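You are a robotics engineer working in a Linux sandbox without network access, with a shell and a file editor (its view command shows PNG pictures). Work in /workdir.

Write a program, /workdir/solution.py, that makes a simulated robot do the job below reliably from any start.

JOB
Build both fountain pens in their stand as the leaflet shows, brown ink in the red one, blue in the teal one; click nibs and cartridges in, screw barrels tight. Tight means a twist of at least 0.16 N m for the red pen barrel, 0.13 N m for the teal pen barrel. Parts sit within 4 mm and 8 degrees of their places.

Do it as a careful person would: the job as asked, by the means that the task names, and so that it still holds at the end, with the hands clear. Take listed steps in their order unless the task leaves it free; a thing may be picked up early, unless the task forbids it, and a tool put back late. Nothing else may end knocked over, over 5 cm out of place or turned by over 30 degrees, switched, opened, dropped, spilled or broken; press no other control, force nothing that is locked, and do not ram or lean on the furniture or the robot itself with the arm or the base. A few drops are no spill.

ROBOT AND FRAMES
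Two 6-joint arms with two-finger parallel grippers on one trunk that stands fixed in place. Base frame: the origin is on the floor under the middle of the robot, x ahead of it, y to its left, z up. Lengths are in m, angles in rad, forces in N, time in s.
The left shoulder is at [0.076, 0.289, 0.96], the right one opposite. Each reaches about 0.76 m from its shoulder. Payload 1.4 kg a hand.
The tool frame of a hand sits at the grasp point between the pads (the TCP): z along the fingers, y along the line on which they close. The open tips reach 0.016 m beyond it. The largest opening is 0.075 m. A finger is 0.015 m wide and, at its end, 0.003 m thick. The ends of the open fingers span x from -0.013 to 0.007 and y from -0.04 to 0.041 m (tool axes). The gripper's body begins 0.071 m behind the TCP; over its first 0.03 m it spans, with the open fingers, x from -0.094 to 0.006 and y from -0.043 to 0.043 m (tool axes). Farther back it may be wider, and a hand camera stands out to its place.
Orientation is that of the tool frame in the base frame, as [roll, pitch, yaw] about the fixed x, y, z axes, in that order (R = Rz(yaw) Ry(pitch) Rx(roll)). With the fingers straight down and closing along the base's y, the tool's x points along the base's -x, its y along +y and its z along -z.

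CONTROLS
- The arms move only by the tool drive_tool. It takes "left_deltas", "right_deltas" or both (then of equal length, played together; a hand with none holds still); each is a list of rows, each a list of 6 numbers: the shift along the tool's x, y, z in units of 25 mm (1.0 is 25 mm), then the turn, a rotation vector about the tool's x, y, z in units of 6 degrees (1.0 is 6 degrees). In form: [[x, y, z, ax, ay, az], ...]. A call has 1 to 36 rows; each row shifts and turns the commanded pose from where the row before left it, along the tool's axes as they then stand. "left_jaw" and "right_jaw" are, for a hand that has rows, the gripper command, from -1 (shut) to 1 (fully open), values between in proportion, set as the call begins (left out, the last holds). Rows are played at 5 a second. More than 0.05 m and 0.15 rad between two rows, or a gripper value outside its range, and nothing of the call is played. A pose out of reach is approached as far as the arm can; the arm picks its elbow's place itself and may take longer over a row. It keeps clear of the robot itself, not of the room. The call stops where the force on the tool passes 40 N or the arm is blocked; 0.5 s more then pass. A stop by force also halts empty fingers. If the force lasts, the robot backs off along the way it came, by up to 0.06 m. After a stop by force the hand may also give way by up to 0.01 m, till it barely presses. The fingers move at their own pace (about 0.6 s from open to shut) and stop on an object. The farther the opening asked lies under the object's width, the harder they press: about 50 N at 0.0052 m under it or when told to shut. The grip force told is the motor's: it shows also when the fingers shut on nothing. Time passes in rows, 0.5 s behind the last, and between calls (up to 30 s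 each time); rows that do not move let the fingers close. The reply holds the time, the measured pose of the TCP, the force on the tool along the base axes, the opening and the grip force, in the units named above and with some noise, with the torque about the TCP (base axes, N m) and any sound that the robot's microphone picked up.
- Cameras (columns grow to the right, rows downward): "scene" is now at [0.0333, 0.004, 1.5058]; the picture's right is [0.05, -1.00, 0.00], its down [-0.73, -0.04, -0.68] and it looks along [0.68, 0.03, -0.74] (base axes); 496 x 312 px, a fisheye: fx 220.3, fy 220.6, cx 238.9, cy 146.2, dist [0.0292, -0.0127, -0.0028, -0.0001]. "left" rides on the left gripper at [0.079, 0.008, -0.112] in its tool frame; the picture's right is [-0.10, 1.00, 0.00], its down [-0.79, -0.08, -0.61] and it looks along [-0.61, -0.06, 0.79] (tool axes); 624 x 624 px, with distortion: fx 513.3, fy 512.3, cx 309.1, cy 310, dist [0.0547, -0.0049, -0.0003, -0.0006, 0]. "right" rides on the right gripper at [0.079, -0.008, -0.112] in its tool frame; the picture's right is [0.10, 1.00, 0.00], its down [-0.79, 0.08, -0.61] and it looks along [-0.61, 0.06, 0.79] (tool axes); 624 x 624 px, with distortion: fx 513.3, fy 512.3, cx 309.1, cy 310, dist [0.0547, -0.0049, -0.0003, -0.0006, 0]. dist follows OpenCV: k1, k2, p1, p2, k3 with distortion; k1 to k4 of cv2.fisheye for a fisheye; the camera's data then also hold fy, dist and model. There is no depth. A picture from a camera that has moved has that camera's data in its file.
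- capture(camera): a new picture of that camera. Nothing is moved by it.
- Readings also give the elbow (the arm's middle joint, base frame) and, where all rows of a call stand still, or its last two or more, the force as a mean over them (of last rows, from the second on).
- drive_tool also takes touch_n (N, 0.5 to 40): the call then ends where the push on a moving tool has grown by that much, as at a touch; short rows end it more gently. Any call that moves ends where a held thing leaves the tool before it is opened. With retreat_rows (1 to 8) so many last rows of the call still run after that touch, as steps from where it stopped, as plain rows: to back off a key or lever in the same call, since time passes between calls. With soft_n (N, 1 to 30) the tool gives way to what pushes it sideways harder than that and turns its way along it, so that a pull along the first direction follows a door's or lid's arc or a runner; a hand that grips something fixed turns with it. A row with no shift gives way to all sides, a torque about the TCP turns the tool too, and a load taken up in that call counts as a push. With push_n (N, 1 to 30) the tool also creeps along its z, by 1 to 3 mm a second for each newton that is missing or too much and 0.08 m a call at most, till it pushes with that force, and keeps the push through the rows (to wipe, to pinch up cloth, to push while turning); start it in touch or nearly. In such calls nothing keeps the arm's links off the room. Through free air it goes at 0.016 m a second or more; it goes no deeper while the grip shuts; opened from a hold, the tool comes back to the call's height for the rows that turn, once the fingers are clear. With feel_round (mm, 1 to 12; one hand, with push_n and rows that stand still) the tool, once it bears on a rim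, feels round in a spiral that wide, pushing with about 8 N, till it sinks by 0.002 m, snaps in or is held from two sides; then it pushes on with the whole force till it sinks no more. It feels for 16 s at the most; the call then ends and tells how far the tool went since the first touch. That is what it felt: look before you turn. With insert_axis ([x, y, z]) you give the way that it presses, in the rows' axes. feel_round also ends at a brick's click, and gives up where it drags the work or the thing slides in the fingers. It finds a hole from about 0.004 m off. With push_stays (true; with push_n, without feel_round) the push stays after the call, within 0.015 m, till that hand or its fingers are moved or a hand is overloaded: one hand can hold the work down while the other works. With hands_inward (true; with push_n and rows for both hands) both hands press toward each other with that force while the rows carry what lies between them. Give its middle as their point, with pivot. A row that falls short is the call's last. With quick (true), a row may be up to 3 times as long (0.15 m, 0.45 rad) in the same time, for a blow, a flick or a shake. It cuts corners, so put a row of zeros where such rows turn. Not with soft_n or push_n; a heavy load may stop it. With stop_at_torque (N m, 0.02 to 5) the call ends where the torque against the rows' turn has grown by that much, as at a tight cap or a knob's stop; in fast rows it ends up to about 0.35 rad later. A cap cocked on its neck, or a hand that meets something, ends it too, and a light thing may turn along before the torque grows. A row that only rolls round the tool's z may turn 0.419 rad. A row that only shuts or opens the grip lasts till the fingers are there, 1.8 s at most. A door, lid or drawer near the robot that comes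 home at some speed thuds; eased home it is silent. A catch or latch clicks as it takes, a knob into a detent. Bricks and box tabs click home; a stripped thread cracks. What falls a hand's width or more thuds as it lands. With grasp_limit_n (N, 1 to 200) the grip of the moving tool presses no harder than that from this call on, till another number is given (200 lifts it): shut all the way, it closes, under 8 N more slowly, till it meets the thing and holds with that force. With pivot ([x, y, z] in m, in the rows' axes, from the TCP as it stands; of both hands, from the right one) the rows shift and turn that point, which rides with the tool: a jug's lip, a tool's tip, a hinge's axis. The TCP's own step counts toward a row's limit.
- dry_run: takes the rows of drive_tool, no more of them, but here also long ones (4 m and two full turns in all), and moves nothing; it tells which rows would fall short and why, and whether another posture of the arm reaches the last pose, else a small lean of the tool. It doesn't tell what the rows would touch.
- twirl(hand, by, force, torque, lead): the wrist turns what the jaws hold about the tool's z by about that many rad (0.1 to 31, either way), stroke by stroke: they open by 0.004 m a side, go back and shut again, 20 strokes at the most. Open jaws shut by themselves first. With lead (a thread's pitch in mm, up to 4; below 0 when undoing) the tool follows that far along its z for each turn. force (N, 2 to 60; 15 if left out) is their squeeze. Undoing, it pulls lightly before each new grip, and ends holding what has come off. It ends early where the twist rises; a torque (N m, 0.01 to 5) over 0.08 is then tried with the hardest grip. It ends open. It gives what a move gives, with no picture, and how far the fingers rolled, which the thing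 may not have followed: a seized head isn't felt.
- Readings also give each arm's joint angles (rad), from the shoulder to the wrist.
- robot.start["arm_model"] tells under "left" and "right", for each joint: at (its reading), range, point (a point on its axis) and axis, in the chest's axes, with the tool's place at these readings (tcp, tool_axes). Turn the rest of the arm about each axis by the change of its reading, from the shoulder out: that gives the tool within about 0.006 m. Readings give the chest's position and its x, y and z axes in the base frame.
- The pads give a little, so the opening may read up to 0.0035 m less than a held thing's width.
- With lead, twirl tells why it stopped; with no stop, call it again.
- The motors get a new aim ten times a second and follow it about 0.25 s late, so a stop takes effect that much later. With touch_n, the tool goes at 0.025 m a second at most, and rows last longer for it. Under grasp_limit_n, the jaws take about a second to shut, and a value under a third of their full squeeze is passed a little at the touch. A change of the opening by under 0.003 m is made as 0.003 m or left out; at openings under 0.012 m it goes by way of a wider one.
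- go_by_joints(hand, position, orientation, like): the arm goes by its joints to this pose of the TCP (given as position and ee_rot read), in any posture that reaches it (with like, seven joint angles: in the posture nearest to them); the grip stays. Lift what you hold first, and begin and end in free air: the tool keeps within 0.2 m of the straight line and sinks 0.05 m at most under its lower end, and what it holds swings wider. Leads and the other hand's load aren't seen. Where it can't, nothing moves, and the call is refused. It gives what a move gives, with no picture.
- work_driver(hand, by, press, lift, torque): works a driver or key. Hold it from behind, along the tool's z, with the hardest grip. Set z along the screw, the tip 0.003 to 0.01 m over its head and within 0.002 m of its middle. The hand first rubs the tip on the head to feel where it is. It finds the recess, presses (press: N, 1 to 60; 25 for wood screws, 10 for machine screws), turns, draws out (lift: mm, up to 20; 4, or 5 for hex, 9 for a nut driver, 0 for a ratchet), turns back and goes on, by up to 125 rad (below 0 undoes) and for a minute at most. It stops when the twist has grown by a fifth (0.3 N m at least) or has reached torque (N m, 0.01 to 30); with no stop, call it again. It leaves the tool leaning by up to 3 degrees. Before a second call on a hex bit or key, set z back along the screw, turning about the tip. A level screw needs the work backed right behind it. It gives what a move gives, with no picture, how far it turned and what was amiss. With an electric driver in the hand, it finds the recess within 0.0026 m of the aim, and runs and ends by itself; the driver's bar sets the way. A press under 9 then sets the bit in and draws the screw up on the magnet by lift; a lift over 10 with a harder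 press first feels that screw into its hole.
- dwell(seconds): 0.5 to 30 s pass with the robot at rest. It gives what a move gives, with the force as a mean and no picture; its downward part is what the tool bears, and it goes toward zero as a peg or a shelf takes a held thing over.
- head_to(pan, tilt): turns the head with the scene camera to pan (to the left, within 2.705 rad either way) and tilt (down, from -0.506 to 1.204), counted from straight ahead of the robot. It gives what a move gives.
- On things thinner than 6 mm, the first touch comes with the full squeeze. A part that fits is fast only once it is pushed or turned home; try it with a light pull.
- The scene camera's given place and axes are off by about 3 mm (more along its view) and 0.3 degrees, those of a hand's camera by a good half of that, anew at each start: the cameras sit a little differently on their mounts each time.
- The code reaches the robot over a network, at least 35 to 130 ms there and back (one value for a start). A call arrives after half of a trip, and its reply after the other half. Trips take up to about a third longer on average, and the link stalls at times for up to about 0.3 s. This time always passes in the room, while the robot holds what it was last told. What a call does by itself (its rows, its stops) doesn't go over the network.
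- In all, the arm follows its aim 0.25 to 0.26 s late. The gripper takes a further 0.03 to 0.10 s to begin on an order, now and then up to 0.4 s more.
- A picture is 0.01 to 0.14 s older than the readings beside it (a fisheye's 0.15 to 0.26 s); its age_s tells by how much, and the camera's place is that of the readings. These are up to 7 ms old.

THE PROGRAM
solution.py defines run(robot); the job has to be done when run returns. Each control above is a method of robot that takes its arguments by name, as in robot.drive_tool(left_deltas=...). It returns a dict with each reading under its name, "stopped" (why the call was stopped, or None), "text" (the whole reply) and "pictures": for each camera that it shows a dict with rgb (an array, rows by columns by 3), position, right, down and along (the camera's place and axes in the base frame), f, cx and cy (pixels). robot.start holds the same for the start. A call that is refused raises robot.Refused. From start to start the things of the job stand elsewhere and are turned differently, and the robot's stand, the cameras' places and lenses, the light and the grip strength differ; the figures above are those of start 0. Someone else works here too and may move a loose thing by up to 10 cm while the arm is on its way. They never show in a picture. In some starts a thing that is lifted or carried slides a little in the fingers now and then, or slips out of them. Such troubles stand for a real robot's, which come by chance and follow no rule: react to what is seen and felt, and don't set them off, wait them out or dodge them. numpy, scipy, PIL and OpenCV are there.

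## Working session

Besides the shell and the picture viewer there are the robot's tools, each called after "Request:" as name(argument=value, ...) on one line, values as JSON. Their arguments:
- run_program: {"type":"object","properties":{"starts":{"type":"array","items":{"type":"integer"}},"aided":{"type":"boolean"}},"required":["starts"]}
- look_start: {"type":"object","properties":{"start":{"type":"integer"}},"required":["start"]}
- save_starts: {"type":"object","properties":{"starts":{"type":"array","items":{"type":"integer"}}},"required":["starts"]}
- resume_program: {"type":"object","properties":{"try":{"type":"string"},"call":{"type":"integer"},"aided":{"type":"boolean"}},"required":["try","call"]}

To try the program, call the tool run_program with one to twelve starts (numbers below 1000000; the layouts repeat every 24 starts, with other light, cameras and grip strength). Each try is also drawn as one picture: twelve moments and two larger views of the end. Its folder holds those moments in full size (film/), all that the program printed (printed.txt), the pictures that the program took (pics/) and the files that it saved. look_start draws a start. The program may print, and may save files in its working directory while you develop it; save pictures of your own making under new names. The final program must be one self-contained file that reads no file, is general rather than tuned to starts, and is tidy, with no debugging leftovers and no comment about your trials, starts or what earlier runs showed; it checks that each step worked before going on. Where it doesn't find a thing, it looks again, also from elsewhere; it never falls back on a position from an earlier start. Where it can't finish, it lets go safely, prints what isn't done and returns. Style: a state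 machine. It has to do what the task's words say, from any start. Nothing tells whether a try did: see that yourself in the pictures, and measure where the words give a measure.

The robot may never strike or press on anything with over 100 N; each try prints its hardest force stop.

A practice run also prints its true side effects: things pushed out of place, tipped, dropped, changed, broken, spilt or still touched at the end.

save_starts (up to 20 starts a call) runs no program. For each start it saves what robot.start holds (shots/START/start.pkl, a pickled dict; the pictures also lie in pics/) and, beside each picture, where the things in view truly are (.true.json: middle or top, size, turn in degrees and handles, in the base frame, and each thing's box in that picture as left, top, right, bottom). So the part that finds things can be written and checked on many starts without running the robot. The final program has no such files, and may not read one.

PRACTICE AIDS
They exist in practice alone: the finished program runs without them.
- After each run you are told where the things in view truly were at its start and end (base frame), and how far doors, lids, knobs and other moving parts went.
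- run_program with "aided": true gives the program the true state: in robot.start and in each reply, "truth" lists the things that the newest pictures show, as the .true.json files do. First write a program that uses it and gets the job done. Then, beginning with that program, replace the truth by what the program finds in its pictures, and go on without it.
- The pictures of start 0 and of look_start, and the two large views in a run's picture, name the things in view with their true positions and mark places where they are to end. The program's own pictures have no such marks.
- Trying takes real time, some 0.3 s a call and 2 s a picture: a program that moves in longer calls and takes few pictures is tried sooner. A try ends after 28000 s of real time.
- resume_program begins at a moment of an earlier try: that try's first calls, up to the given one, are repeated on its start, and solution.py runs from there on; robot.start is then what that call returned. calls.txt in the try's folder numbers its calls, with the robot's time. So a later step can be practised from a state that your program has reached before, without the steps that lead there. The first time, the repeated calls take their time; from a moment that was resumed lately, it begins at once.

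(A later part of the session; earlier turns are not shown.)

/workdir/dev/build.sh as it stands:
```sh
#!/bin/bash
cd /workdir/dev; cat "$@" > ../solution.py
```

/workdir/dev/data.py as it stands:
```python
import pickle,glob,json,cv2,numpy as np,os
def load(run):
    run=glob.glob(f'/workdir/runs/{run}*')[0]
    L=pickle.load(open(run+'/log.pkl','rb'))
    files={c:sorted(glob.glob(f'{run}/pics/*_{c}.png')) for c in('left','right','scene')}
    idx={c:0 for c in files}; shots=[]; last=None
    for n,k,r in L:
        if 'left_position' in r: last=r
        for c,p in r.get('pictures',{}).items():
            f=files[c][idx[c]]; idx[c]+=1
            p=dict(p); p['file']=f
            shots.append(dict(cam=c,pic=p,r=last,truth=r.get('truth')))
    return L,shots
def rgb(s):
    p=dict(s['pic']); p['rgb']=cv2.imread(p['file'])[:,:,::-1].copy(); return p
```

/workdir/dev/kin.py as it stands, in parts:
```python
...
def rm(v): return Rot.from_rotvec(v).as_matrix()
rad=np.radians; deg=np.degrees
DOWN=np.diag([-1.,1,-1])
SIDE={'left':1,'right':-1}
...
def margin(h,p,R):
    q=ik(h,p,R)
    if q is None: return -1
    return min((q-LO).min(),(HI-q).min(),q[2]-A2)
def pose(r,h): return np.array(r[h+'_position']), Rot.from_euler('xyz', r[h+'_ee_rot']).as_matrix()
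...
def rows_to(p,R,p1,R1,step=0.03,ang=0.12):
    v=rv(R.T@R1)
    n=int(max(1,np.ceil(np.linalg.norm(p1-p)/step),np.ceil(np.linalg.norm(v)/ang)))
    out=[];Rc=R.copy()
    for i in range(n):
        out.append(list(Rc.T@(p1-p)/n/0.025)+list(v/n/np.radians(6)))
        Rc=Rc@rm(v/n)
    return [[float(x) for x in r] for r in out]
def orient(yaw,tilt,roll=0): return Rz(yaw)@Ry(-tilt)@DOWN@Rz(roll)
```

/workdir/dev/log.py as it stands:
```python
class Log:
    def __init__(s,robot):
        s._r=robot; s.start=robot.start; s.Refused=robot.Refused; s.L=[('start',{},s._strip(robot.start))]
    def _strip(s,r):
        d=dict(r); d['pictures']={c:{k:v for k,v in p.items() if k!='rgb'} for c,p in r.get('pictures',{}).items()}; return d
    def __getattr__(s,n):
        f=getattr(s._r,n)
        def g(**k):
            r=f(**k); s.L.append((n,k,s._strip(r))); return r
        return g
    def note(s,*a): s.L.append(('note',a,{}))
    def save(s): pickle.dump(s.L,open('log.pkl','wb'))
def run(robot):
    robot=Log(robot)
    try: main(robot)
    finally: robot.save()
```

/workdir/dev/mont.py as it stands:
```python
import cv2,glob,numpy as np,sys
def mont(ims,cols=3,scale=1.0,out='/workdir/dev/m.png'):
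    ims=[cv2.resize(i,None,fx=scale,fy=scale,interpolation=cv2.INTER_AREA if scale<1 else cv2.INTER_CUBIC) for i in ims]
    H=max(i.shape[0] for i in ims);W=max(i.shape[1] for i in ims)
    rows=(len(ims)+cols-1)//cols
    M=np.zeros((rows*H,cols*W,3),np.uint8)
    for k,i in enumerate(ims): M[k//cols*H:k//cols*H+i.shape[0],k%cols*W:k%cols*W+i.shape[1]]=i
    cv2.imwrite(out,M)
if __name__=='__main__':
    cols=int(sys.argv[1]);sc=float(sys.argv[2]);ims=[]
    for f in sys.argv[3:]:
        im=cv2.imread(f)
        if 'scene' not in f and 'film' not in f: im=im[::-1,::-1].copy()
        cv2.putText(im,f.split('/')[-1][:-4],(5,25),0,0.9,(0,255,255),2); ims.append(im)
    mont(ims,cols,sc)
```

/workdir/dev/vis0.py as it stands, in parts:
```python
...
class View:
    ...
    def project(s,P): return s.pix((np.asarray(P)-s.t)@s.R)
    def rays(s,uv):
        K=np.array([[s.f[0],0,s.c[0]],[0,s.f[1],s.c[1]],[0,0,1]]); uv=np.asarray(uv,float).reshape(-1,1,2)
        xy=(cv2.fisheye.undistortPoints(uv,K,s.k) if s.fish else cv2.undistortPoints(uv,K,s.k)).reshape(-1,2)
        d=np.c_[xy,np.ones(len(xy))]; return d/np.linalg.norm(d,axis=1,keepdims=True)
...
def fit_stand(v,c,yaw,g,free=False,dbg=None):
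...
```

Request:
run_program(starts=[21], aided=true)

```text
start 21: the program ran to its end; ended at 66 s after 71 calls; force stops 0; side effects: none; picture: runs/007_start21/film.png
truly, at the start (base frame, m): pen stand middle [0.444, 0.015, 0.756], turned -98.0 degrees; teal desk pen cap middle [0.442, -0.204, 0.794], turned -2.0 degrees; red nib section middle [0.424, -0.118, 0.748], turned 139.0 degrees; brown ink cartridge middle [0.392, -0.203, 0.793], turned -2.0 degrees; red pen barrel middle [0.523, 0.227, 0.823], turned -2.0 degrees; blue ink cartridge middle [0.423, 0.231, 0.793], turned -2.0 degrees; teal pen barrel middle [0.492, -0.206, 0.823], turned -2.0 degrees; pen part holder middle [0.417, -0.203, 0.772], turned -2.0 degrees; pen part holder middle [0.448, 0.23, 0.772], turned -2.0 degrees; pen leaflet middle [0.647, -0.041, 0.873], turned -96.0 degrees
truly, at the end (base frame, m): pen stand middle [0.444, 0.015, 0.756], turned -98.0 degrees; teal desk pen cap middle [0.442, -0.204, 0.794], turned -2.0 degrees; red nib section middle [0.424, -0.118, 0.748], turned 139.0 degrees; brown ink cartridge middle [0.392, -0.203, 0.793], turned -2.0 degrees; red pen barrel middle [0.523, 0.227, 0.823], turned -2.0 degrees; teal pen barrel middle [0.492, -0.206, 0.823], turned -2.0 degrees; pen part holder middle [0.448, 0.23, 0.772], turned -2.0 degrees; pen leaflet middle [0.647, -0.041, 0.873], turned -96.0 degrees; pen part holder middle [0.417, -0.203, 0.772], turned -2.0 degrees
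skip [0.33 0.1  0.88]
[0.3779, 0.0189, 0.7934] [-3.0, 3.1, 1.9] [-0.08, 0.06, -0.02] [[0.444, 0.015, 0.756]]
[0.3794, 0.0188, 0.7891] [-7.2, 5.6, -0.3] [-0.03, 0.06, -0.03] [[0.444, 0.015, 0.756]]
[0.3864, 0.0153, 0.7905] [-6.9, 5.4, 0.6] [-0.12, 0.03, 0.03] [[0.444, 0.015, 0.756]]
[0.3925, 0.0156, 0.7908] [-7.3, 5.2, 0.9] [-0.1, -0.03, 0.05] [[0.444, 0.015, 0.756]]
[0.3971, 0.0154, 0.7909] [-7.8, 5.2, 0.0] [-0.11, -0.05, 0.06] [[0.444, 0.015, 0.756]]
[0.402, 0.0159, 0.7901] [-8.0, 4.8, 0.4] [-0.1, -0.01, 0.07] [[0.444, 0.015, 0.756]]
[0.4068, 0.015, 0.7902] [-8.7, 4.4, 1.2] [-0.08, -0.02, 0.04] [[0.444, 0.015, 0.756]]
[0.4107, 0.0153, 0.7908] [-8.4, 5.7, 0.3] [-0.09, -0.04, 0.01] [[0.444, 0.015, 0.756]]
[0.4151, 0.016, 0.7909] [-8.7, 5.0, 1.0] [-0.06, -0.07, 0.03] [[0.444, 0.015, 0.756]]
[0.4219, 0.0158, 0.791] [-7.4, 5.6, -0.2] [-0.12, -0.03, 0.08] [[0.444, 0.015, 0.756]]
[0.4277, 0.0149, 0.7912] [-8.5, 5.8, 0.5] [-0.09, -0.02, 0.07] [[0.444, 0.015, 0.756]]
[0.4325, 0.0154, 0.7914] [-8.0, 5.7, 0.6] [-0.07, -0.02, 0.05] [[0.444, 0.015, 0.756]]
```

```bash
cd /workdir/dev; cat > t.py <<'E'
from vis0 import *
from data import *
from mont import *
L,S=load('007')
print([s['pic']['file'][-13:-4] for s in S[3:11]])
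mont([rgb(s)['rgb'][::-1,::-1,::-1]for s in (S[3],S[4],S[5],S[7],S[9],S[6])],3,0.85)
for s in S[11:]:
    v=View(rgb(s)); o=fit_stand(v,[0.444,0.015],rad(-98+180),np.array([0.0452,0.0161,0.0084]))
    if o is None: continue
    x,e,m=o; p,R=pose(s['r'],s['cam']); dp=v.t+x[3:6]+rm(x[:3])@(p-v.t)-p
    print(s['pic']['file'][-13:],'rot',deg(x[:3]).round(2),'tcp',(dp*1000).round(1),round(e,2),p)
E
python3 t.py 2>/dev/null
```

```text
['004_right', '006_right', '008_right', '/009_left', '012_right', '/013_left', '015_right', '/016_left']
/023_left.png rot [-0.79  2.91  1.34] tcp [-0.5  6.7 -6.2] 0.28 [0.4094 0.0345 0.8603]
/025_left.png rot [-0.75  2.97  1.38] tcp [-0.3  7.  -6.2] 0.29 [0.4101 0.034  0.848 ]
/027_left.png rot [-0.76  2.97  1.38] tcp [-0.7  6.9 -6.8] 0.29 [0.41   0.0345 0.8485]
/029_left.png rot [-0.71  3.03  1.53] tcp [-0.9  6.6 -7. ] 0.3 [0.4037 0.0396 0.8478]
/031_left.png rot [-0.63  3.09  1.66] tcp [-1.8  6.5 -7.2] 0.28 [0.4013 0.0414 0.8515]
/034_left.png rot [-0.7   3.07  1.58] tcp [-1.2  6.5 -7. ] 0.28 [0.4021 0.0411 0.8513]
/036_left.png rot [-0.75  2.94  1.4 ] tcp [-0.6  6.9 -6.8] 0.28 [0.4083 0.0362 0.8517]
/038_left.png rot [-0.78  2.97  1.57] tcp [-1.   6.7 -6.2] 0.29 [0.4141 0.0404 0.8499]
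/040_left.png rot [-0.92  2.83  1.52] tcp [-0.3  6.9 -6.4] 0.25 [0.4315 0.0377 0.852 ]
/042_left.png rot [-0.85  2.96  1.83] tcp [ 1.1  9.1 -7. ] 0.29 [0.4256 0.0384 0.8481]
/045_left.png rot [-0.65  3.09  1.98] tcp [ 0.3  8.9 -7.4] 0.32 [0.4085 0.0422 0.8375]
/047_left.png rot [-0.62  3.1   1.79] tcp [-1.5  6.6 -6.9] 0.3 [0.405  0.0492 0.8374]
/049_left.png rot [-0.57  3.06  1.96] tcp [-1.9  6.7 -6.4] 0.27 [0.4068 0.0633 0.8379]
/051_left.png rot [-0.61  3.02  2.18] tcp [-0.5  9.  -6.3] 0.29 [0.4039 0.059  0.8377]
/053_left.png rot [-0.7   2.98  1.88] tcp [ 0.2  8.7 -6.6] 0.29 [0.405  0.0442 0.8446]
/056_left.png rot [-0.81  2.99  2.04] tcp [ 0.3  8.7 -6.7] 0.28 [0.4078 0.0415 0.8477]
/058_left.png rot [-0.7   2.87  1.58] tcp [-0.1  7.8 -6.9] 0.3 [0.4068 0.0405 0.8476]
/060_left.png rot [-0.65  2.94  1.49] tcp [-0.9  6.8 -6.2] 0.31 [0.4056 0.0384 0.8477]
/062_left.png rot [-0.77  2.97  1.91] tcp [ 0.1  8.2 -6.6] 0.27 [0.4063 0.0393 0.8478]
/081_left.png rot [-0.43  2.69  2.66] tcp [ 2.1  9.3 -5.5] 0.25 [0.4079 0.0184 0.8567]
```

View /workdir/dev/m.png

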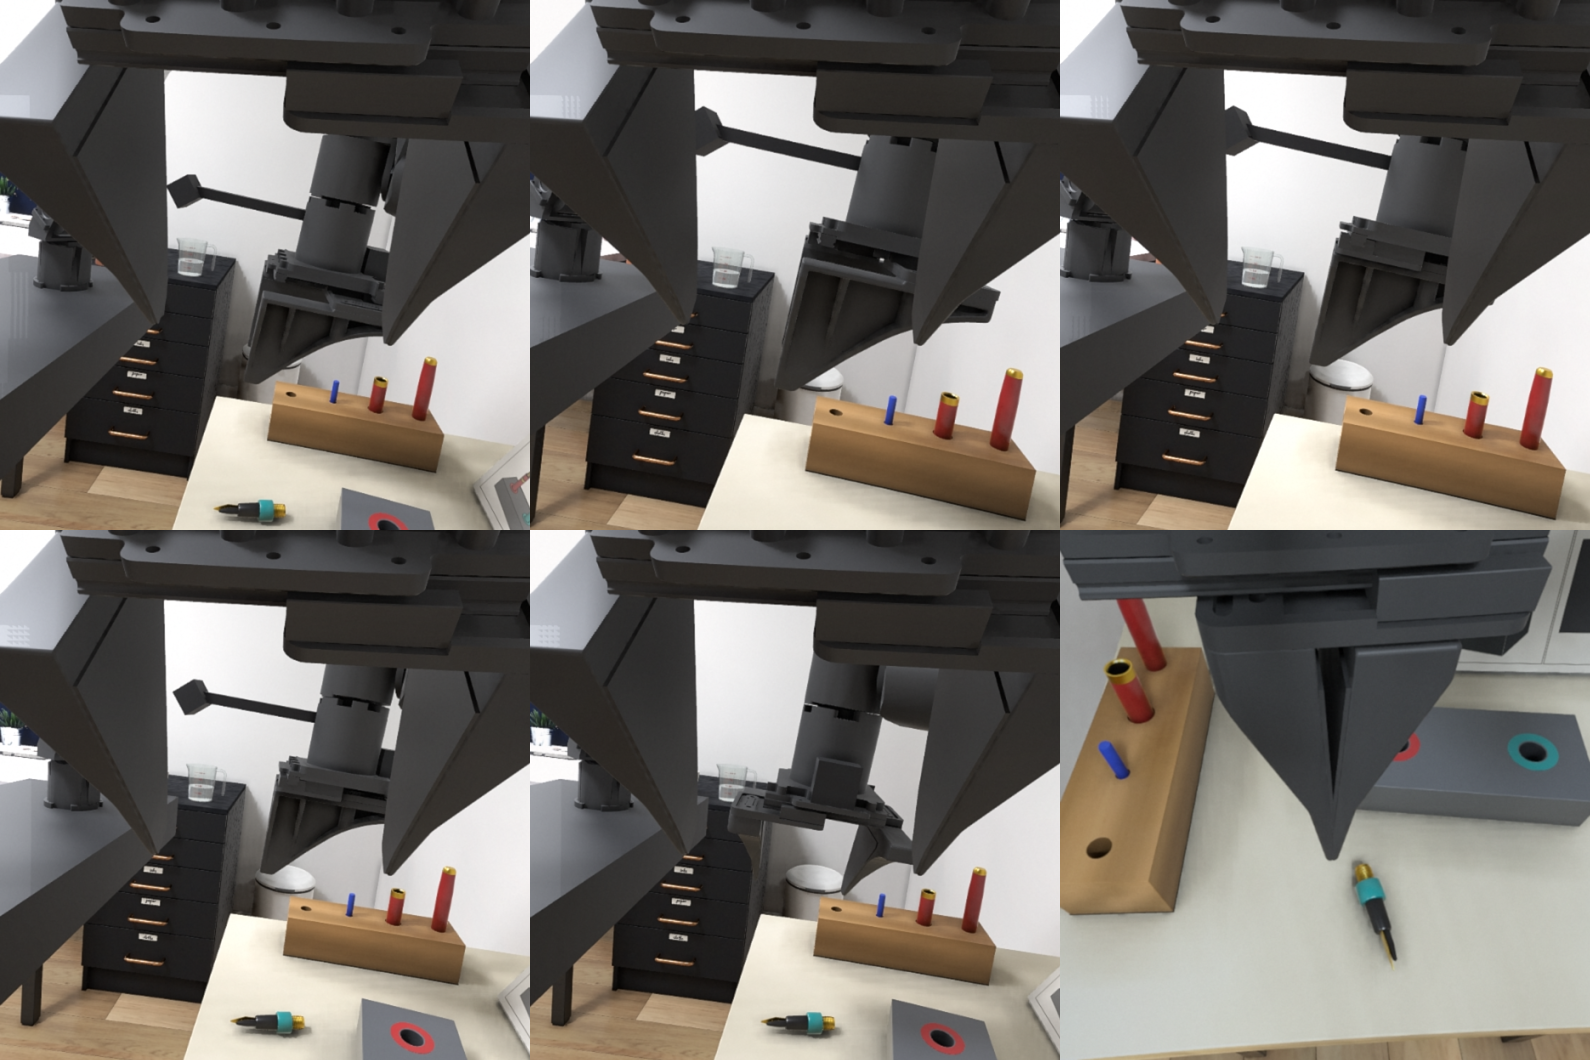

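```bash
cd /workdir/dev; cat > e4.py <<'E'
def main(robot):
    r=robot.start
    cmd={h:pose(r,h) for h in SIDE}
    def go(h,p1,R1,**k):
        nonlocal r
        p1=np.array(p1,float)
        if margin(h,p1,R1)<0.02: print('skip',p1); return False
        r=robot.drive_tool(**{h+'_deltas':rows_to(*cmd[h],p1,R1)+[[0]*6]*3},**k)
        cmd[h]=(p1,R1); robot.note('cmd',h,p1,R1)
        if r['stopped']: print(r['stopped'])
        return True
    for h in SIDE:
        go(h,[0.45,0.3*SIDE[h],1.15],orient(0,rad(60)))
        for j in (1,0.2,-0.4,-0.7,-1):
            go(h,*cmd[h],**{h+'_jaw':j}); robot.capture(camera=h)
    go('left',[0.36,0.10,0.88],DOWN)
    go('right',[0.36,-0.12,1.0],orient(rad(90),rad(60)),right_jaw=1); robot.capture(camera='right')
    go('right',[0.36,-0.12,1.08],orient(rad(90),rad(60)),right_jaw=1); robot.capture(camera='right')
    go('left',[0.36,0.10,0.88],orient(rad(-90),0)); robot.capture(camera='right')
    go('left',[0.36,0.10,0.88],orient(rad(-90),0),left_jaw=1); robot.capture(camera='right')
    go('right',[0.28,-0.4,1.0],DOWN)
    R=orient(rad(-10),rad(10)); p=np.array([0.385,0.02,0.86]); go('left',p,R,left_jaw=-1)
    p[2]=0.765; go('left',p,R)
    for i in range(12):
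        p=p+[0.005,0,0]; go('left',p,R)
        print(r['left_position'],r['left_ft_force'],r['left_torque'],[t['centre'] for t in r['truth'] if t['name']=='pen stand'])
    go('left',p+[-0.04,0,0.0],R);go('left',p+[-0.04,0,0.08],R); robot.capture(camera='left')
E
./build.sh kin.py e4.py log.py
```

```text
(no output)
```

Request:
run_program(starts=[21], aided=true)

```text
start 21: the program ran to its end; ended at 66 s after 49 calls; force stops 0; side effects: none; picture: runs/008_start21/film.png
truly, at the start (base frame, m): pen stand middle [0.444, 0.015, 0.756], turned -98.0 degrees; teal desk pen cap middle [0.442, -0.204, 0.794], turned -2.0 degrees; red nib section middle [0.424, -0.118, 0.748], turned 139.0 degrees; brown ink cartridge middle [0.392, -0.203, 0.793], turned -2.0 degrees; red pen barrel middle [0.523, 0.227, 0.823], turned -2.0 degrees; blue ink cartridge middle [0.423, 0.231, 0.793], turned -2.0 degrees; teal pen barrel middle [0.492, -0.206, 0.823], turned -2.0 degrees; pen part holder middle [0.417, -0.203, 0.772], turned -2.0 degrees; pen part holder middle [0.448, 0.23, 0.772], turned -2.0 degrees; pen leaflet middle [0.647, -0.041, 0.873], turned -96.0 degrees
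truly, at the end (base frame, m): pen stand middle [0.444, 0.015, 0.756], turned -98.0 degrees; teal desk pen cap middle [0.442, -0.204, 0.794], turned -2.0 degrees; red nib section middle [0.424, -0.118, 0.748], turned 139.0 degrees; brown ink cartridge middle [0.392, -0.203, 0.793], turned -2.0 degrees; teal nib section middle [0.34, 0.083, 0.748], turned -169.0 degrees; teal pen barrel middle [0.492, -0.206, 0.823], turned -2.0 degrees; pen part holder middle [0.448, 0.23, 0.772], turned -2.0 degrees; pen part holder middle [0.417, -0.203, 0.772], turned -2.0 degrees; pen leaflet middle [0.647, -0.041, 0.873], turned -96.0 degrees
[0.3884, 0.018, 0.7734] [-4.2, 3.6, 1.4] [-0.06, 0.05, -0.06] [[0.444, 0.015, 0.756]]
[0.389, 0.0195, 0.7717] [-8.0, 5.7, 2.6] [-0.05, -0.09, -0.02] [[0.444, 0.015, 0.756]]
[0.3893, 0.0198, 0.7718] [-9.6, 5.9, 1.9] [-0.01, -0.11, 0.01] [[0.444, 0.015, 0.756]]
[0.3895, 0.0201, 0.772] [-10.3, 5.3, 3.2] [-0.01, -0.18, 0.06] [[0.444, 0.015, 0.756]]
[0.3897, 0.0204, 0.772] [-11.0, 5.3, 5.2] [0.0, -0.18, 0.05] [[0.444, 0.015, 0.756]]
[0.3897, 0.0209, 0.7722] [-12.4, 4.7, 3.9] [0.01, -0.18, 0.09] [[0.444, 0.015, 0.756]]
[0.39, 0.0213, 0.7724] [-12.8, 4.9, 4.6] [0.02, -0.15, 0.09] [[0.444, 0.015, 0.756]]
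[0.3902, 0.0216, 0.7726] [-15.2, 5.6, 3.8] [-0.01, -0.18, 0.1] [[0.444, 0.015, 0.756]]
[0.3904, 0.0219, 0.7727] [-14.0, 4.8, 4.9] [-0.02, -0.17, 0.1] [[0.444, 0.015, 0.756]]
[0.3905, 0.022, 0.7727] [-15.9, 4.9, 4.4] [0.01, -0.17, 0.07] [[0.444, 0.015, 0.756]]
[0.3906, 0.0224, 0.7728] [-15.2, 6.2, 4.8] [0.01, -0.19, 0.04] [[0.444, 0.015, 0.756]]
[0.3909, 0.0228, 0.7728] [-17.4, 6.3, 5.0] [-0.01, -0.19, 0.05] [[0.444, 0.015, 0.756]]
```

```bash
cd /workdir/dev; cat > t.py <<'E'
from vis0 import *
from data import *
from mont import *
L,S=load('008')
print([(s['pic']['file'][-13:-4],s['r'][s['cam']+'_finger_gap']) for s in S[3:]])
ims=[]
for s in (S[3],S[5],S[7],S[13],S[14],S[16]):
    im=(255*(rgb(s)['rgb'][:,:,::-1]/255.)**0.6).astype(np.uint8)
    if len(ims)>=3: im=im[::-1,::-1].copy()
    ims.append(im)
mont(ims,3,1)
E
python3 t.py 2>/dev/null
```

```text
[('/003_left', 0.075), ('/006_left', 0.045), ('/008_left', 0.023), ('/010_left', 0.011), ('/012_left', 0.0), ('016_right', 0.075), ('018_right', 0.045), ('020_right', 0.023), ('023_right', 0.011), ('025_right', 0.0), ('029_right', 0.075), ('032_right', 0.075), ('034_right', 0.075), ('037_right', 0.075), ('/059_left', 0.0)]
```

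View /workdir/dev/m.png

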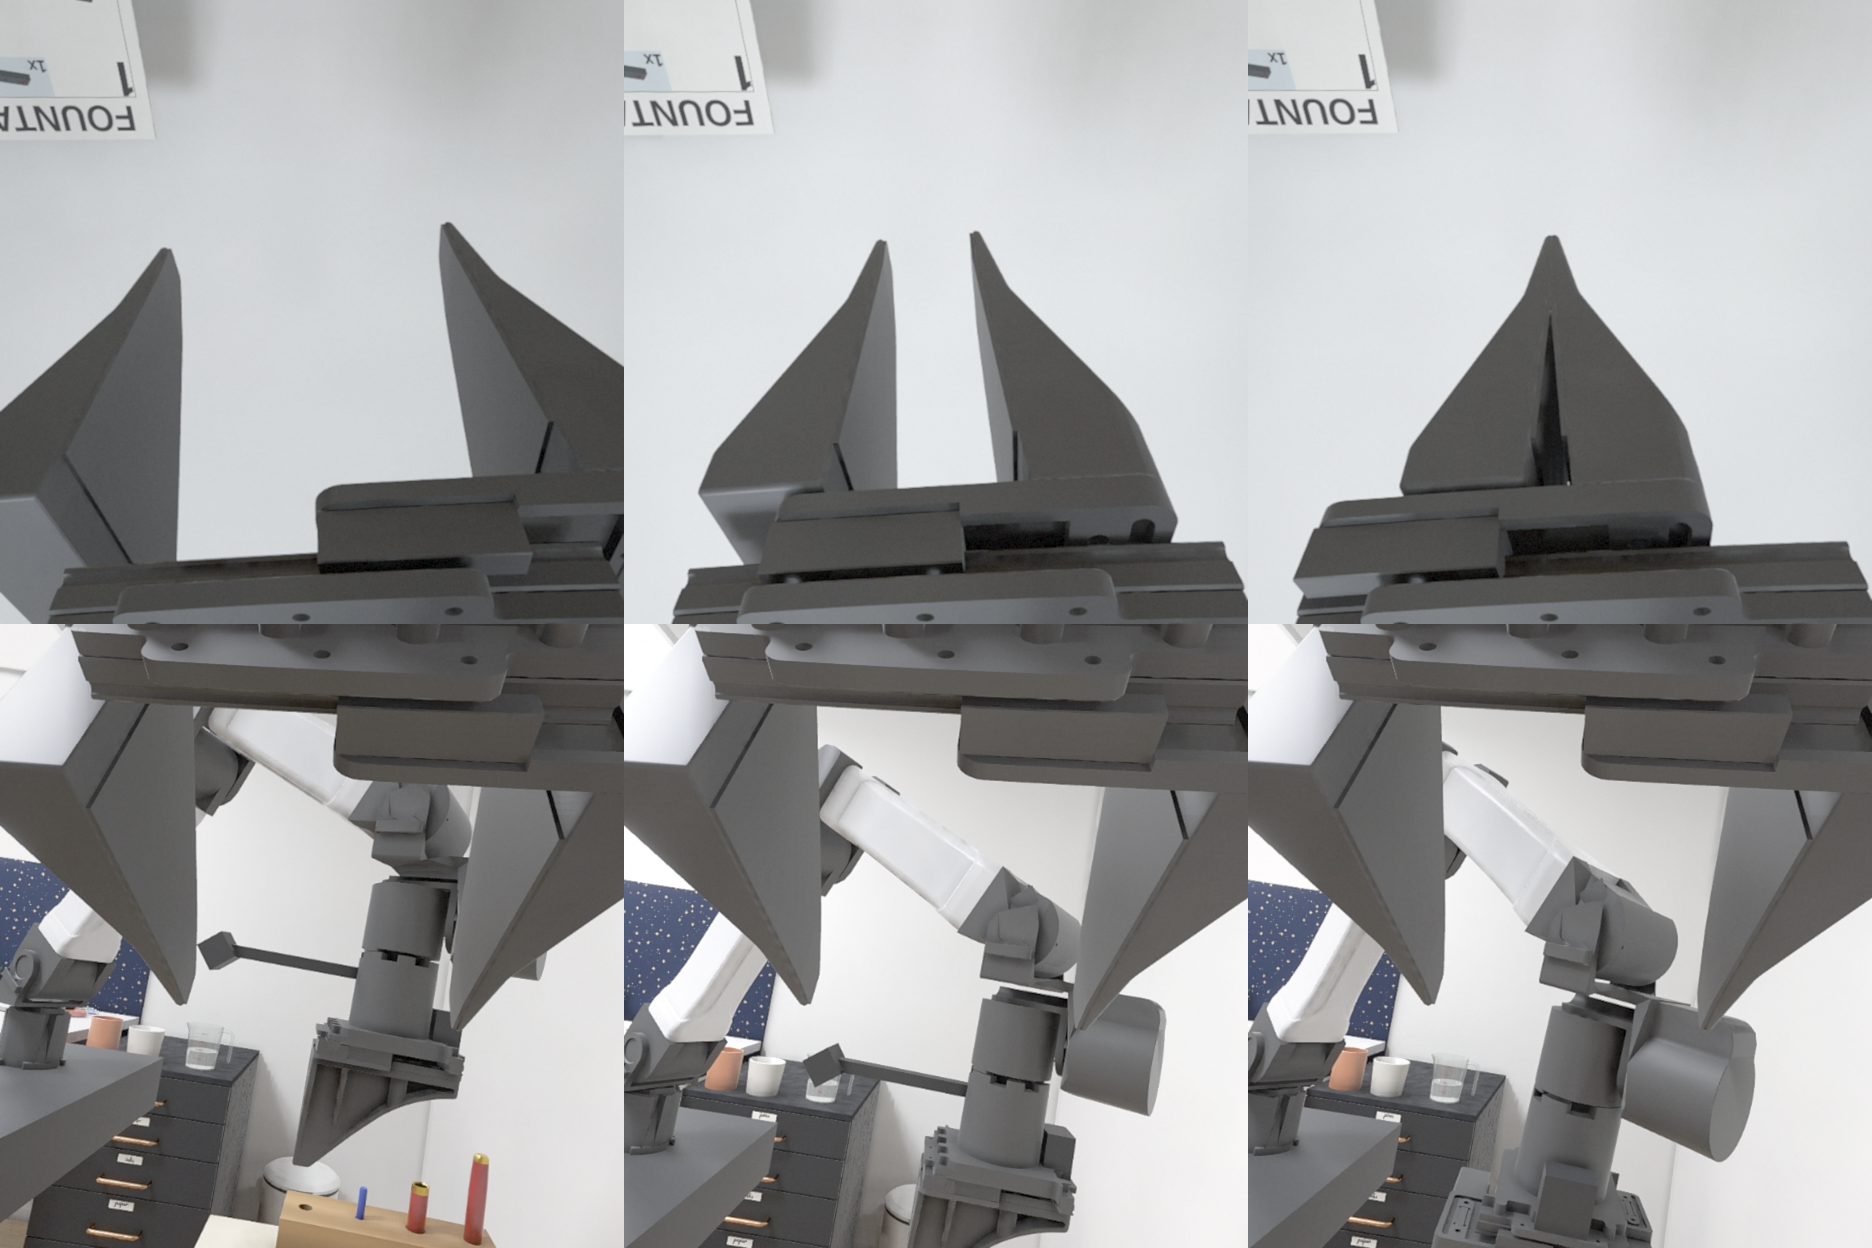

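```bash
cd /workdir/dev; cat > t.py <<'E'
from vis0 import *
from data import *
from mont import *
L,S=load('008')
V={}
for s,g in((S[3],75),(S[5],23),(S[7],0)):
    v=View(rgb(s)); p,R=pose(s['r'],'left'); V[g]=(v,R.T@v.R,R.T@(v.t-p),s['r']['left_finger_gap'])
def tri(sg,obs):
    A=np.zeros((3,3));b=np.zeros(3)
    for g,uv in obs.items():
        v,R,t,gap=V[g]; d=R@v.rays(uv)[0]; o=t-[0,sg*gap/2,0]; M=np.eye(3)-np.outer(d,d); A+=M;b+=M@o
    return (np.linalg.solve(A,b)*1000).round(1)
print('A tip out',tri(-1,{75:(163,249),23:(254,241),0:(300,237)}))
print('A tip back',tri(-1,{75:(181,283),23:(268,275)}))
print('A knee',tri(-1,{75:(118,313),23:(224,299),0:(277,295)}))
print('A base in',tri(-1,{75:(64,456),23:(211,445)}))
print('A base out',tri(-1,{23:(90,453),0:(165,447)}),tri(-1,{23:(75,492),0:(152,490)}))
print('B tip out',tri(1,{75:(450,223),23:(355,232),0:(309,236)}))
print('B knee',tri(1,{75:(499,277),23:(385,290),0:(331,293)}))
print('B base in',tri(1,{75:(551,423),23:(392,432)}))
print('B out',tri(1,{23:(493,398),0:(422,402)}),tri(1,{23:(527,470),0:(455,478)}))
print('B slider',tri(1,{75:(320,495),23:(162,500),0:(85,505)}))
s=S[13]; v=View(rgb(s)); p,R=pose(s['r'],'left')
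im=(255*(v.rgb[:,:,::-1]/255.)**0.5).astype(np.uint8)
xs=np.arange(0.11,-0.13,-0.0003); zs=np.arange(-0.26,0.04,0.0003)
X,Z=np.meshgrid(xs,zs); uv=v.project(p+np.stack([X,0*X-0.005,Z],-1)@R.T).astype(np.float32)
o=cv2.remap(im,uv[...,0],uv[...,1],1)
for x in np.arange(-0.12,0.11,0.02):
    i=int((0.11-x)/0.0003); cv2.line(o,(i,0),(i,1000),(0,255,255)); cv2.putText(o,'%d'%round(x*1000),(i,12),0,0.45,(0,0,255))
for z in np.arange(-0.24,0.04,0.02):
    i=int((z+0.26)/0.0003); cv2.line(o,(0,i),(800,i),(0,255,255)); cv2.putText(o,'%d'%round(z*1000),(0,i),0,0.45,(0,0,255))
cv2.imwrite('m.png',o)
E
python3 t.py 2>/dev/null
```

```text
A tip out [ 9.9 -0.8  8.6]
A tip back [-3.9  0.1 12.3]
A knee [  9.5  -5.7 -17.3]
A base in [  7.3  -3.7 -56.4]
A base out [ 16.6 -19.1 -63.7] [ 13.9 -20.6 -68.7]
B tip out [ 8.9  2.3 10.7]
B knee [  8.9   7.4 -16.6]
B base in [  7.2   4.4 -55.9]
B out [ 11.8  21.3 -54. ] [  3.   25.3 -62.3]
B slider [  5.8 -34.1 -65.7]
```

View /workdir/dev/m.png

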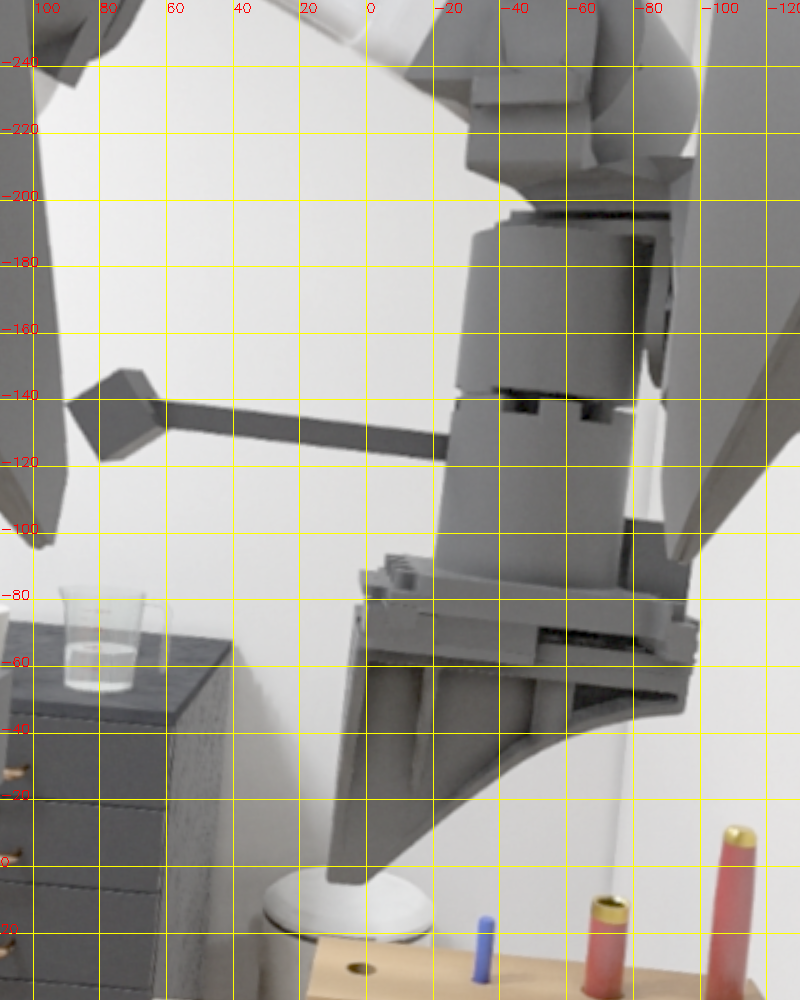

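```bash
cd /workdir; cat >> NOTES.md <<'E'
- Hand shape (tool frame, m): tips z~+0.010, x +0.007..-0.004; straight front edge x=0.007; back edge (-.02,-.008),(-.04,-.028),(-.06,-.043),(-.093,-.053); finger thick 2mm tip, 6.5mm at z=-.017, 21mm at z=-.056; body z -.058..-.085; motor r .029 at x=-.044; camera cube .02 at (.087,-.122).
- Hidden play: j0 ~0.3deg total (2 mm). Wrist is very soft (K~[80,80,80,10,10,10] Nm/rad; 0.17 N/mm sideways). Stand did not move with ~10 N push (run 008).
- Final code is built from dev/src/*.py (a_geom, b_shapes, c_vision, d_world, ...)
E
mkdir -p dev/src; cd dev/src
cat > a_geom.py <<'E'
"""Builds two fountain pens in their stand: caps, nib sections, ink cartridges, barrels.

The arms are soft and their readings are degrees off, so everything is done by sight. Shape models
of the things are fitted to the edges in the pictures, and one Kalman filter holds the poses of the
things, the poses of held parts in the fingers and the errors of both arms. A state machine takes
each part through find, pick, (hand over), insert, (screw) and check.
"""
import itertools

import cv2
import numpy as np
from scipy.spatial import ConvexHull
from scipy.spatial.transform import Rotation

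# ---------------------------------------------------------------------------------------------
# Geometry and kinematics
# ---------------------------------------------------------------------------------------------

MM = 0.001
DEG = np.pi / 180
EX, EY, UP = np.eye(3)
HANDS = ("left", "right")
SIDE = {"left": 1, "right": -1}
OTHER = {"left": "right", "right": "left"}

UPPER_ARM = 0.264
FOREARM = np.array([0.245, 0.0, 0.06])
WRIST_LINK = 0.074
WRIST_TO_TCP = np.array([0.044, 0.0, 0.1663])
JOINT_LOW = np.array([-2.583, -1.536, 0.24, -1.536, 0.035, -2.059])
JOINT_HIGH = np.array([3.019, 2.059, 3.054, 1.536, 3.107, 2.059])


def norm(v):
    return np.linalg.norm(v, axis=-1)


def unit(v):
    v = np.asarray(v, float)
    return v / np.maximum(norm(v), 1e-12)[..., None]


def rot_x(a):
    c, s = np.cos(a), np.sin(a)
    return np.array([[1, 0, 0], [0, c, -s], [0, s, c]])


def rot_y(a):
    c, s = np.cos(a), np.sin(a)
    return np.array([[c, 0, s], [0, 1, 0], [-s, 0, c]])


def rot_z(a):
    c, s = np.cos(a), np.sin(a)
    return np.array([[c, -s, 0], [s, c, 0], [0, 0, 1]])


def rot_vec(v):
    return Rotation.from_rotvec(v).as_matrix()


def vec_of(R):
    return Rotation.from_matrix(R).as_rotvec()


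def skew(v):
    return np.array([[0, -v[2], v[1]], [v[2], 0, -v[0]], [-v[1], v[0], 0]])


def angle_between(a, b):
    return np.arctan2(norm(np.cross(a, b)), np.dot(a, b))


def rot_between(a, b):
    """The shortest turn that takes direction a to direction b."""
    axis = np.cross(a, b)
    if norm(axis) < 1e-9:
        axis = np.cross(a, [0.3, 0.5, 0.8])
    return rot_vec(unit(axis) * angle_between(a, b))


def bearing(v):
    return np.arctan2(v[1], v[0])


def wrap(a):
    return (a + np.pi) % (2 * np.pi) - np.pi


class Pose:
    """A rigid transform; `@` chains poses or carries points."""

    def __init__(self, R=None, p=(0, 0, 0)):
        self.R = np.eye(3) if R is None else np.array(R, float)
        self.p = np.array(p, float)

    def __matmul__(self, other):
        if isinstance(other, Pose):
            return Pose(self.R @ other.R, self.R @ other.p + self.p)
        return np.asarray(other, float) @ self.R.T + self.p

    @property
    def axis(self):
        return self.R[:, 2]

    def along(self, z):
        return self.p + z * self.axis

    def inv(self):
        return Pose(self.R.T, -self.R.T @ self.p)

    def shifted(self, v):
        return Pose(self.R, self.p + v)

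    def turned(self, R, about):
        return Pose(R @ self.R, about + R @ (self.p - about))

    def toward(self, other, share):
        turn = rot_vec(share * vec_of(self.R.T @ other.R))
        return Pose(self.R @ turn, self.p + share * (other.p - self.p))


def tool_axes(heading, tilt, lean=0.0):
    """Fingers down with the camera behind them, then tilted to point along the heading."""
    return rot_z(heading) @ rot_x(lean) @ rot_y(np.pi - tilt)


def arm_base(hand):
    return np.array([0.06, 0.3 * SIDE[hand], 0.96])


def arm_chain(hand, q):
    """The tool's pose, and a point and the axis of each joint."""
    s = SIDE[hand]
    R = rot_z(-s * q[0])
    shoulder = arm_base(hand) + 0.02 * R[:, 0]
    pitch = R[:, 1]
    R = R @ rot_y(q[1])
    elbow = shoulder + UPPER_ARM * R[:, 2]
    R = R @ rot_y(q[2] - np.pi / 2)
    knuckle = elbow + R @ FOREARM
    R = R @ rot_y(q[3])
    wrist = knuckle + WRIST_LINK * R[:, 0]
    sway = s * R[:, 2]
    R = R @ rot_z(s * (q[4] - np.pi / 2)) @ rot_x(-s * q[5]) @ rot_y(np.pi / 2)
    points = np.array([arm_base(hand), shoulder, elbow, knuckle, wrist, wrist])
    axes = np.array([-s * UP, pitch, pitch, pitch, sway, -s * R[:, 2]])
    return Pose(R, wrist + R @ WRIST_TO_TCP), points, axes


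def forward(hand, q):
    return arm_chain(hand, q)[0]


def jacobian(hand, q, point):
    """Speed of a point that rides on the tool, and the tool's spin, for each joint."""
    _, points, axes = arm_chain(hand, q)
    return np.vstack([np.cross(axes, point - points).T, axes.T])


def inverse(hand, pose):
    """Joint angles for a tool pose, or None if it is too far away."""
    s = SIDE[hand]
    wrist = pose.p - pose.R @ WRIST_TO_TCP - arm_base(hand)
    yaw = bearing(wrist)
    M = rot_z(-yaw) @ pose.R @ rot_y(-np.pi / 2)
    sway = np.arcsin(np.clip(M[1, 0], -1, 1))
    pitch = np.arctan2(-M[2, 0], M[0, 0])
    N = rot_z(-sway) @ rot_y(-pitch) @ M
    roll = np.arctan2(N[2, 1], N[1, 1])
    r = np.hypot(wrist[0], wrist[1]) - 0.02 - WRIST_LINK * np.cos(pitch)
    z = wrist[2] + WRIST_LINK * np.sin(pitch)
    a, b, d = UPPER_ARM, norm(FOREARM), np.hypot(r, z)
    if not 0.1 < d < a + b - 1e-4:
        return None
    q1 = np.pi / 2 - np.arctan2(z, r) - np.arccos((a * a + d * d - b * b) / (2 * a * d))
    q2 = np.pi - np.arccos((a * a + b * b - d * d) / (2 * a * b)) + np.arctan2(FOREARM[2], FOREARM[0])
    return np.array([-s * yaw, q1, q2, pitch - q1 - q2 + np.pi / 2, np.pi / 2 + s * sway, -s * roll])


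def joint_margin(q):
    """How far the joints are from their nearest end; a straight elbow counts as one."""
    if q is None:
        return -1.0
    return min((q - JOINT_LOW).min(), (JOINT_HIGH - q).min(), 0.5 * (q[2] - JOINT_LOW[2]))


E
cat > b_shapes.py <<'E'
# ---------------------------------------------------------------------------------------------
# Shapes
# ---------------------------------------------------------------------------------------------

RED, TEAL, BLUE, BROWN, GOLD, WOOD, GREY, BLACK, PALE = range(9)
UNKNOWN, HIDDEN = -1, -2


class Lathe:
    """A solid of revolution about z, from a profile of (radius, height in mm, colour up to there)."""

    def __init__(self, profile):
        points = np.array([row[:2] for row in profile], float) * MM
        self.r0, self.z0 = points[:-1].T
        self.r1, self.z1 = points[1:].T
        self.z1 = np.where(np.abs(self.z1 - self.z0) < 1e-6, self.z0 + 1e-6, self.z1)
        self.slope = (self.r1 - self.r0) / (self.z1 - self.z0)
        self.colours = np.array([row[2] for row in profile[1:]])
        self.length, self.radius = points[:, 1].max(), points[:, 0].max()
        self.centre = np.array([0, 0, self.length / 2])
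        self.bound = np.hypot(self.length / 2, self.radius)
        self.rims = points[points[:, 0] > MM]

    def radius_at(self, z):
        z = np.asarray(z, float)[..., None]
        inside = (z >= np.minimum(self.z0, self.z1)) & (z <= np.maximum(self.z0, self.z1))
        return np.where(inside, self.r0 + self.slope * (z - self.z0), 0).max(-1)

    def cast(self, eye, rays):
        """Distance to the first surface along each ray, and the colour there."""
        dx, dy, dz = (rays[:, i, None] for i in range(3))
        flat = np.abs(self.slope) > 50
        slope = np.where(flat, 0, self.slope)
        r = self.r0 + slope * (eye[2] - self.z0)
        a = dx * dx + dy * dy - (slope * dz) ** 2
        b = eye[0] * dx + eye[1] * dy - r * slope * dz
        with np.errstate(invalid="ignore", divide="ignore"):
            root = np.sqrt(b * b - a * (eye[0] ** 2 + eye[1] ** 2 - r * r))
            t = (self.z0 - eye[2]) / dz
            rho = np.hypot(eye[0] + t * dx, eye[1] + t * dy)
            best = np.where(flat & (t > 0) & ((rho - self.r0) * (rho - self.r1) <= 0), t, np.inf)
            for t in ((-b - root) / a, (-b + root) / a):
                z = eye[2] + t * dz
                hit = ~flat & (t > 0) & ((z - self.z0) * (z - self.z1) <= 0)
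                best = np.minimum(best, np.where(hit, t, np.inf))
        return best.min(1), self.colours[best.argmin(1)]

    def edges(self, eye, step):
        """Points and tangents of the outline and the rims, as seen from the eye."""
        points, tangents = [], []
        away, azimuth = np.hypot(eye[0], eye[1]), bearing(eye)
        for r0, z0, z1, slope in zip(self.r0, self.z0, self.z1, self.slope):
            if z1 - z0 < 1.5 * MM:
                continue
            n = max(1, int((z1 - z0) / step))
            z = z0 + (np.arange(n) + 0.5) / n * (z1 - z0)
            r = r0 + slope * (z - z0)
            cosine = (r0 + slope * (eye[2] - z0)) / max(away, 1e-6)
            if abs(cosine) < 1:
                for a in azimuth + np.array([1, -1]) * np.arccos(cosine):
                    points.append(np.c_[r * np.cos(a), r * np.sin(a), z])
                    tangents.append(np.tile([slope * np.cos(a), slope * np.sin(a), 1], (n, 1)))
        for r, z in self.rims:
            ring, ring_tangents = circle([0, 0, z], r, step)
            points.append(ring)
            tangents.append(ring_tangents)
        return np.vstack(points), np.vstack(tangents)

    def distance(self, points):
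        z = np.clip(points[:, 2], 1e-5, self.length - 1e-5)
        out = np.hypot(points[:, 0], points[:, 1]) - self.radius_at(z)
        return np.hypot(np.maximum(out, 0), points[:, 2] - z) + np.minimum(out, 0)

    def balls(self):
        """Centres and radii of balls that fill the shape."""
        z = np.linspace(3 * MM, self.length - 3 * MM, int(self.length / (6 * MM)))
        return np.outer(z, UP), self.radius_at(z)


def circle(centre, radius, step):
    a = np.linspace(0, 2 * np.pi, max(10, int(2 * np.pi * radius / step)), endpoint=False)
    return centre + radius * np.c_[np.cos(a), np.sin(a), 0 * a], np.c_[-np.sin(a), np.cos(a), 0 * a]


class Convex:
    """The hull of some corners."""

    def __init__(self, corners, colour=HIDDEN):
        self.corners = np.array(corners, float)
        planes = np.unique(np.round(ConvexHull(self.corners).equations, 7), axis=0)
        self.normals, self.offsets = planes[:, :3], planes[:, 3]
        self.colour = colour
        self.centre = self.corners.mean(0)
        self.bound = norm(self.corners - self.centre).max()

    def cast(self, eye, rays):
        speed = rays @ self.normals.T
        with np.errstate(divide="ignore", invalid="ignore"):
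            t = -(self.normals @ eye + self.offsets) / speed
        enter = np.where(speed < 0, t, -np.inf).max(1)
        leave = np.where(speed >= 0, t, np.inf).min(1)
        return np.where((enter < leave) & (enter > 0), enter, np.inf), np.full(len(rays), self.colour)

    def distance(self, points):
        return (points @ self.normals.T + self.offsets).max(1)


def box_corners(x, y, z):
    return np.array(list(itertools.product(x, y, z)), float)


class Block(Convex):
    """A box on the table; its top bears discs of (x, radius in mm, colour), later ones uppermost."""

    def __init__(self, size, colour, discs):
        self.size = np.array(size, float) * MM
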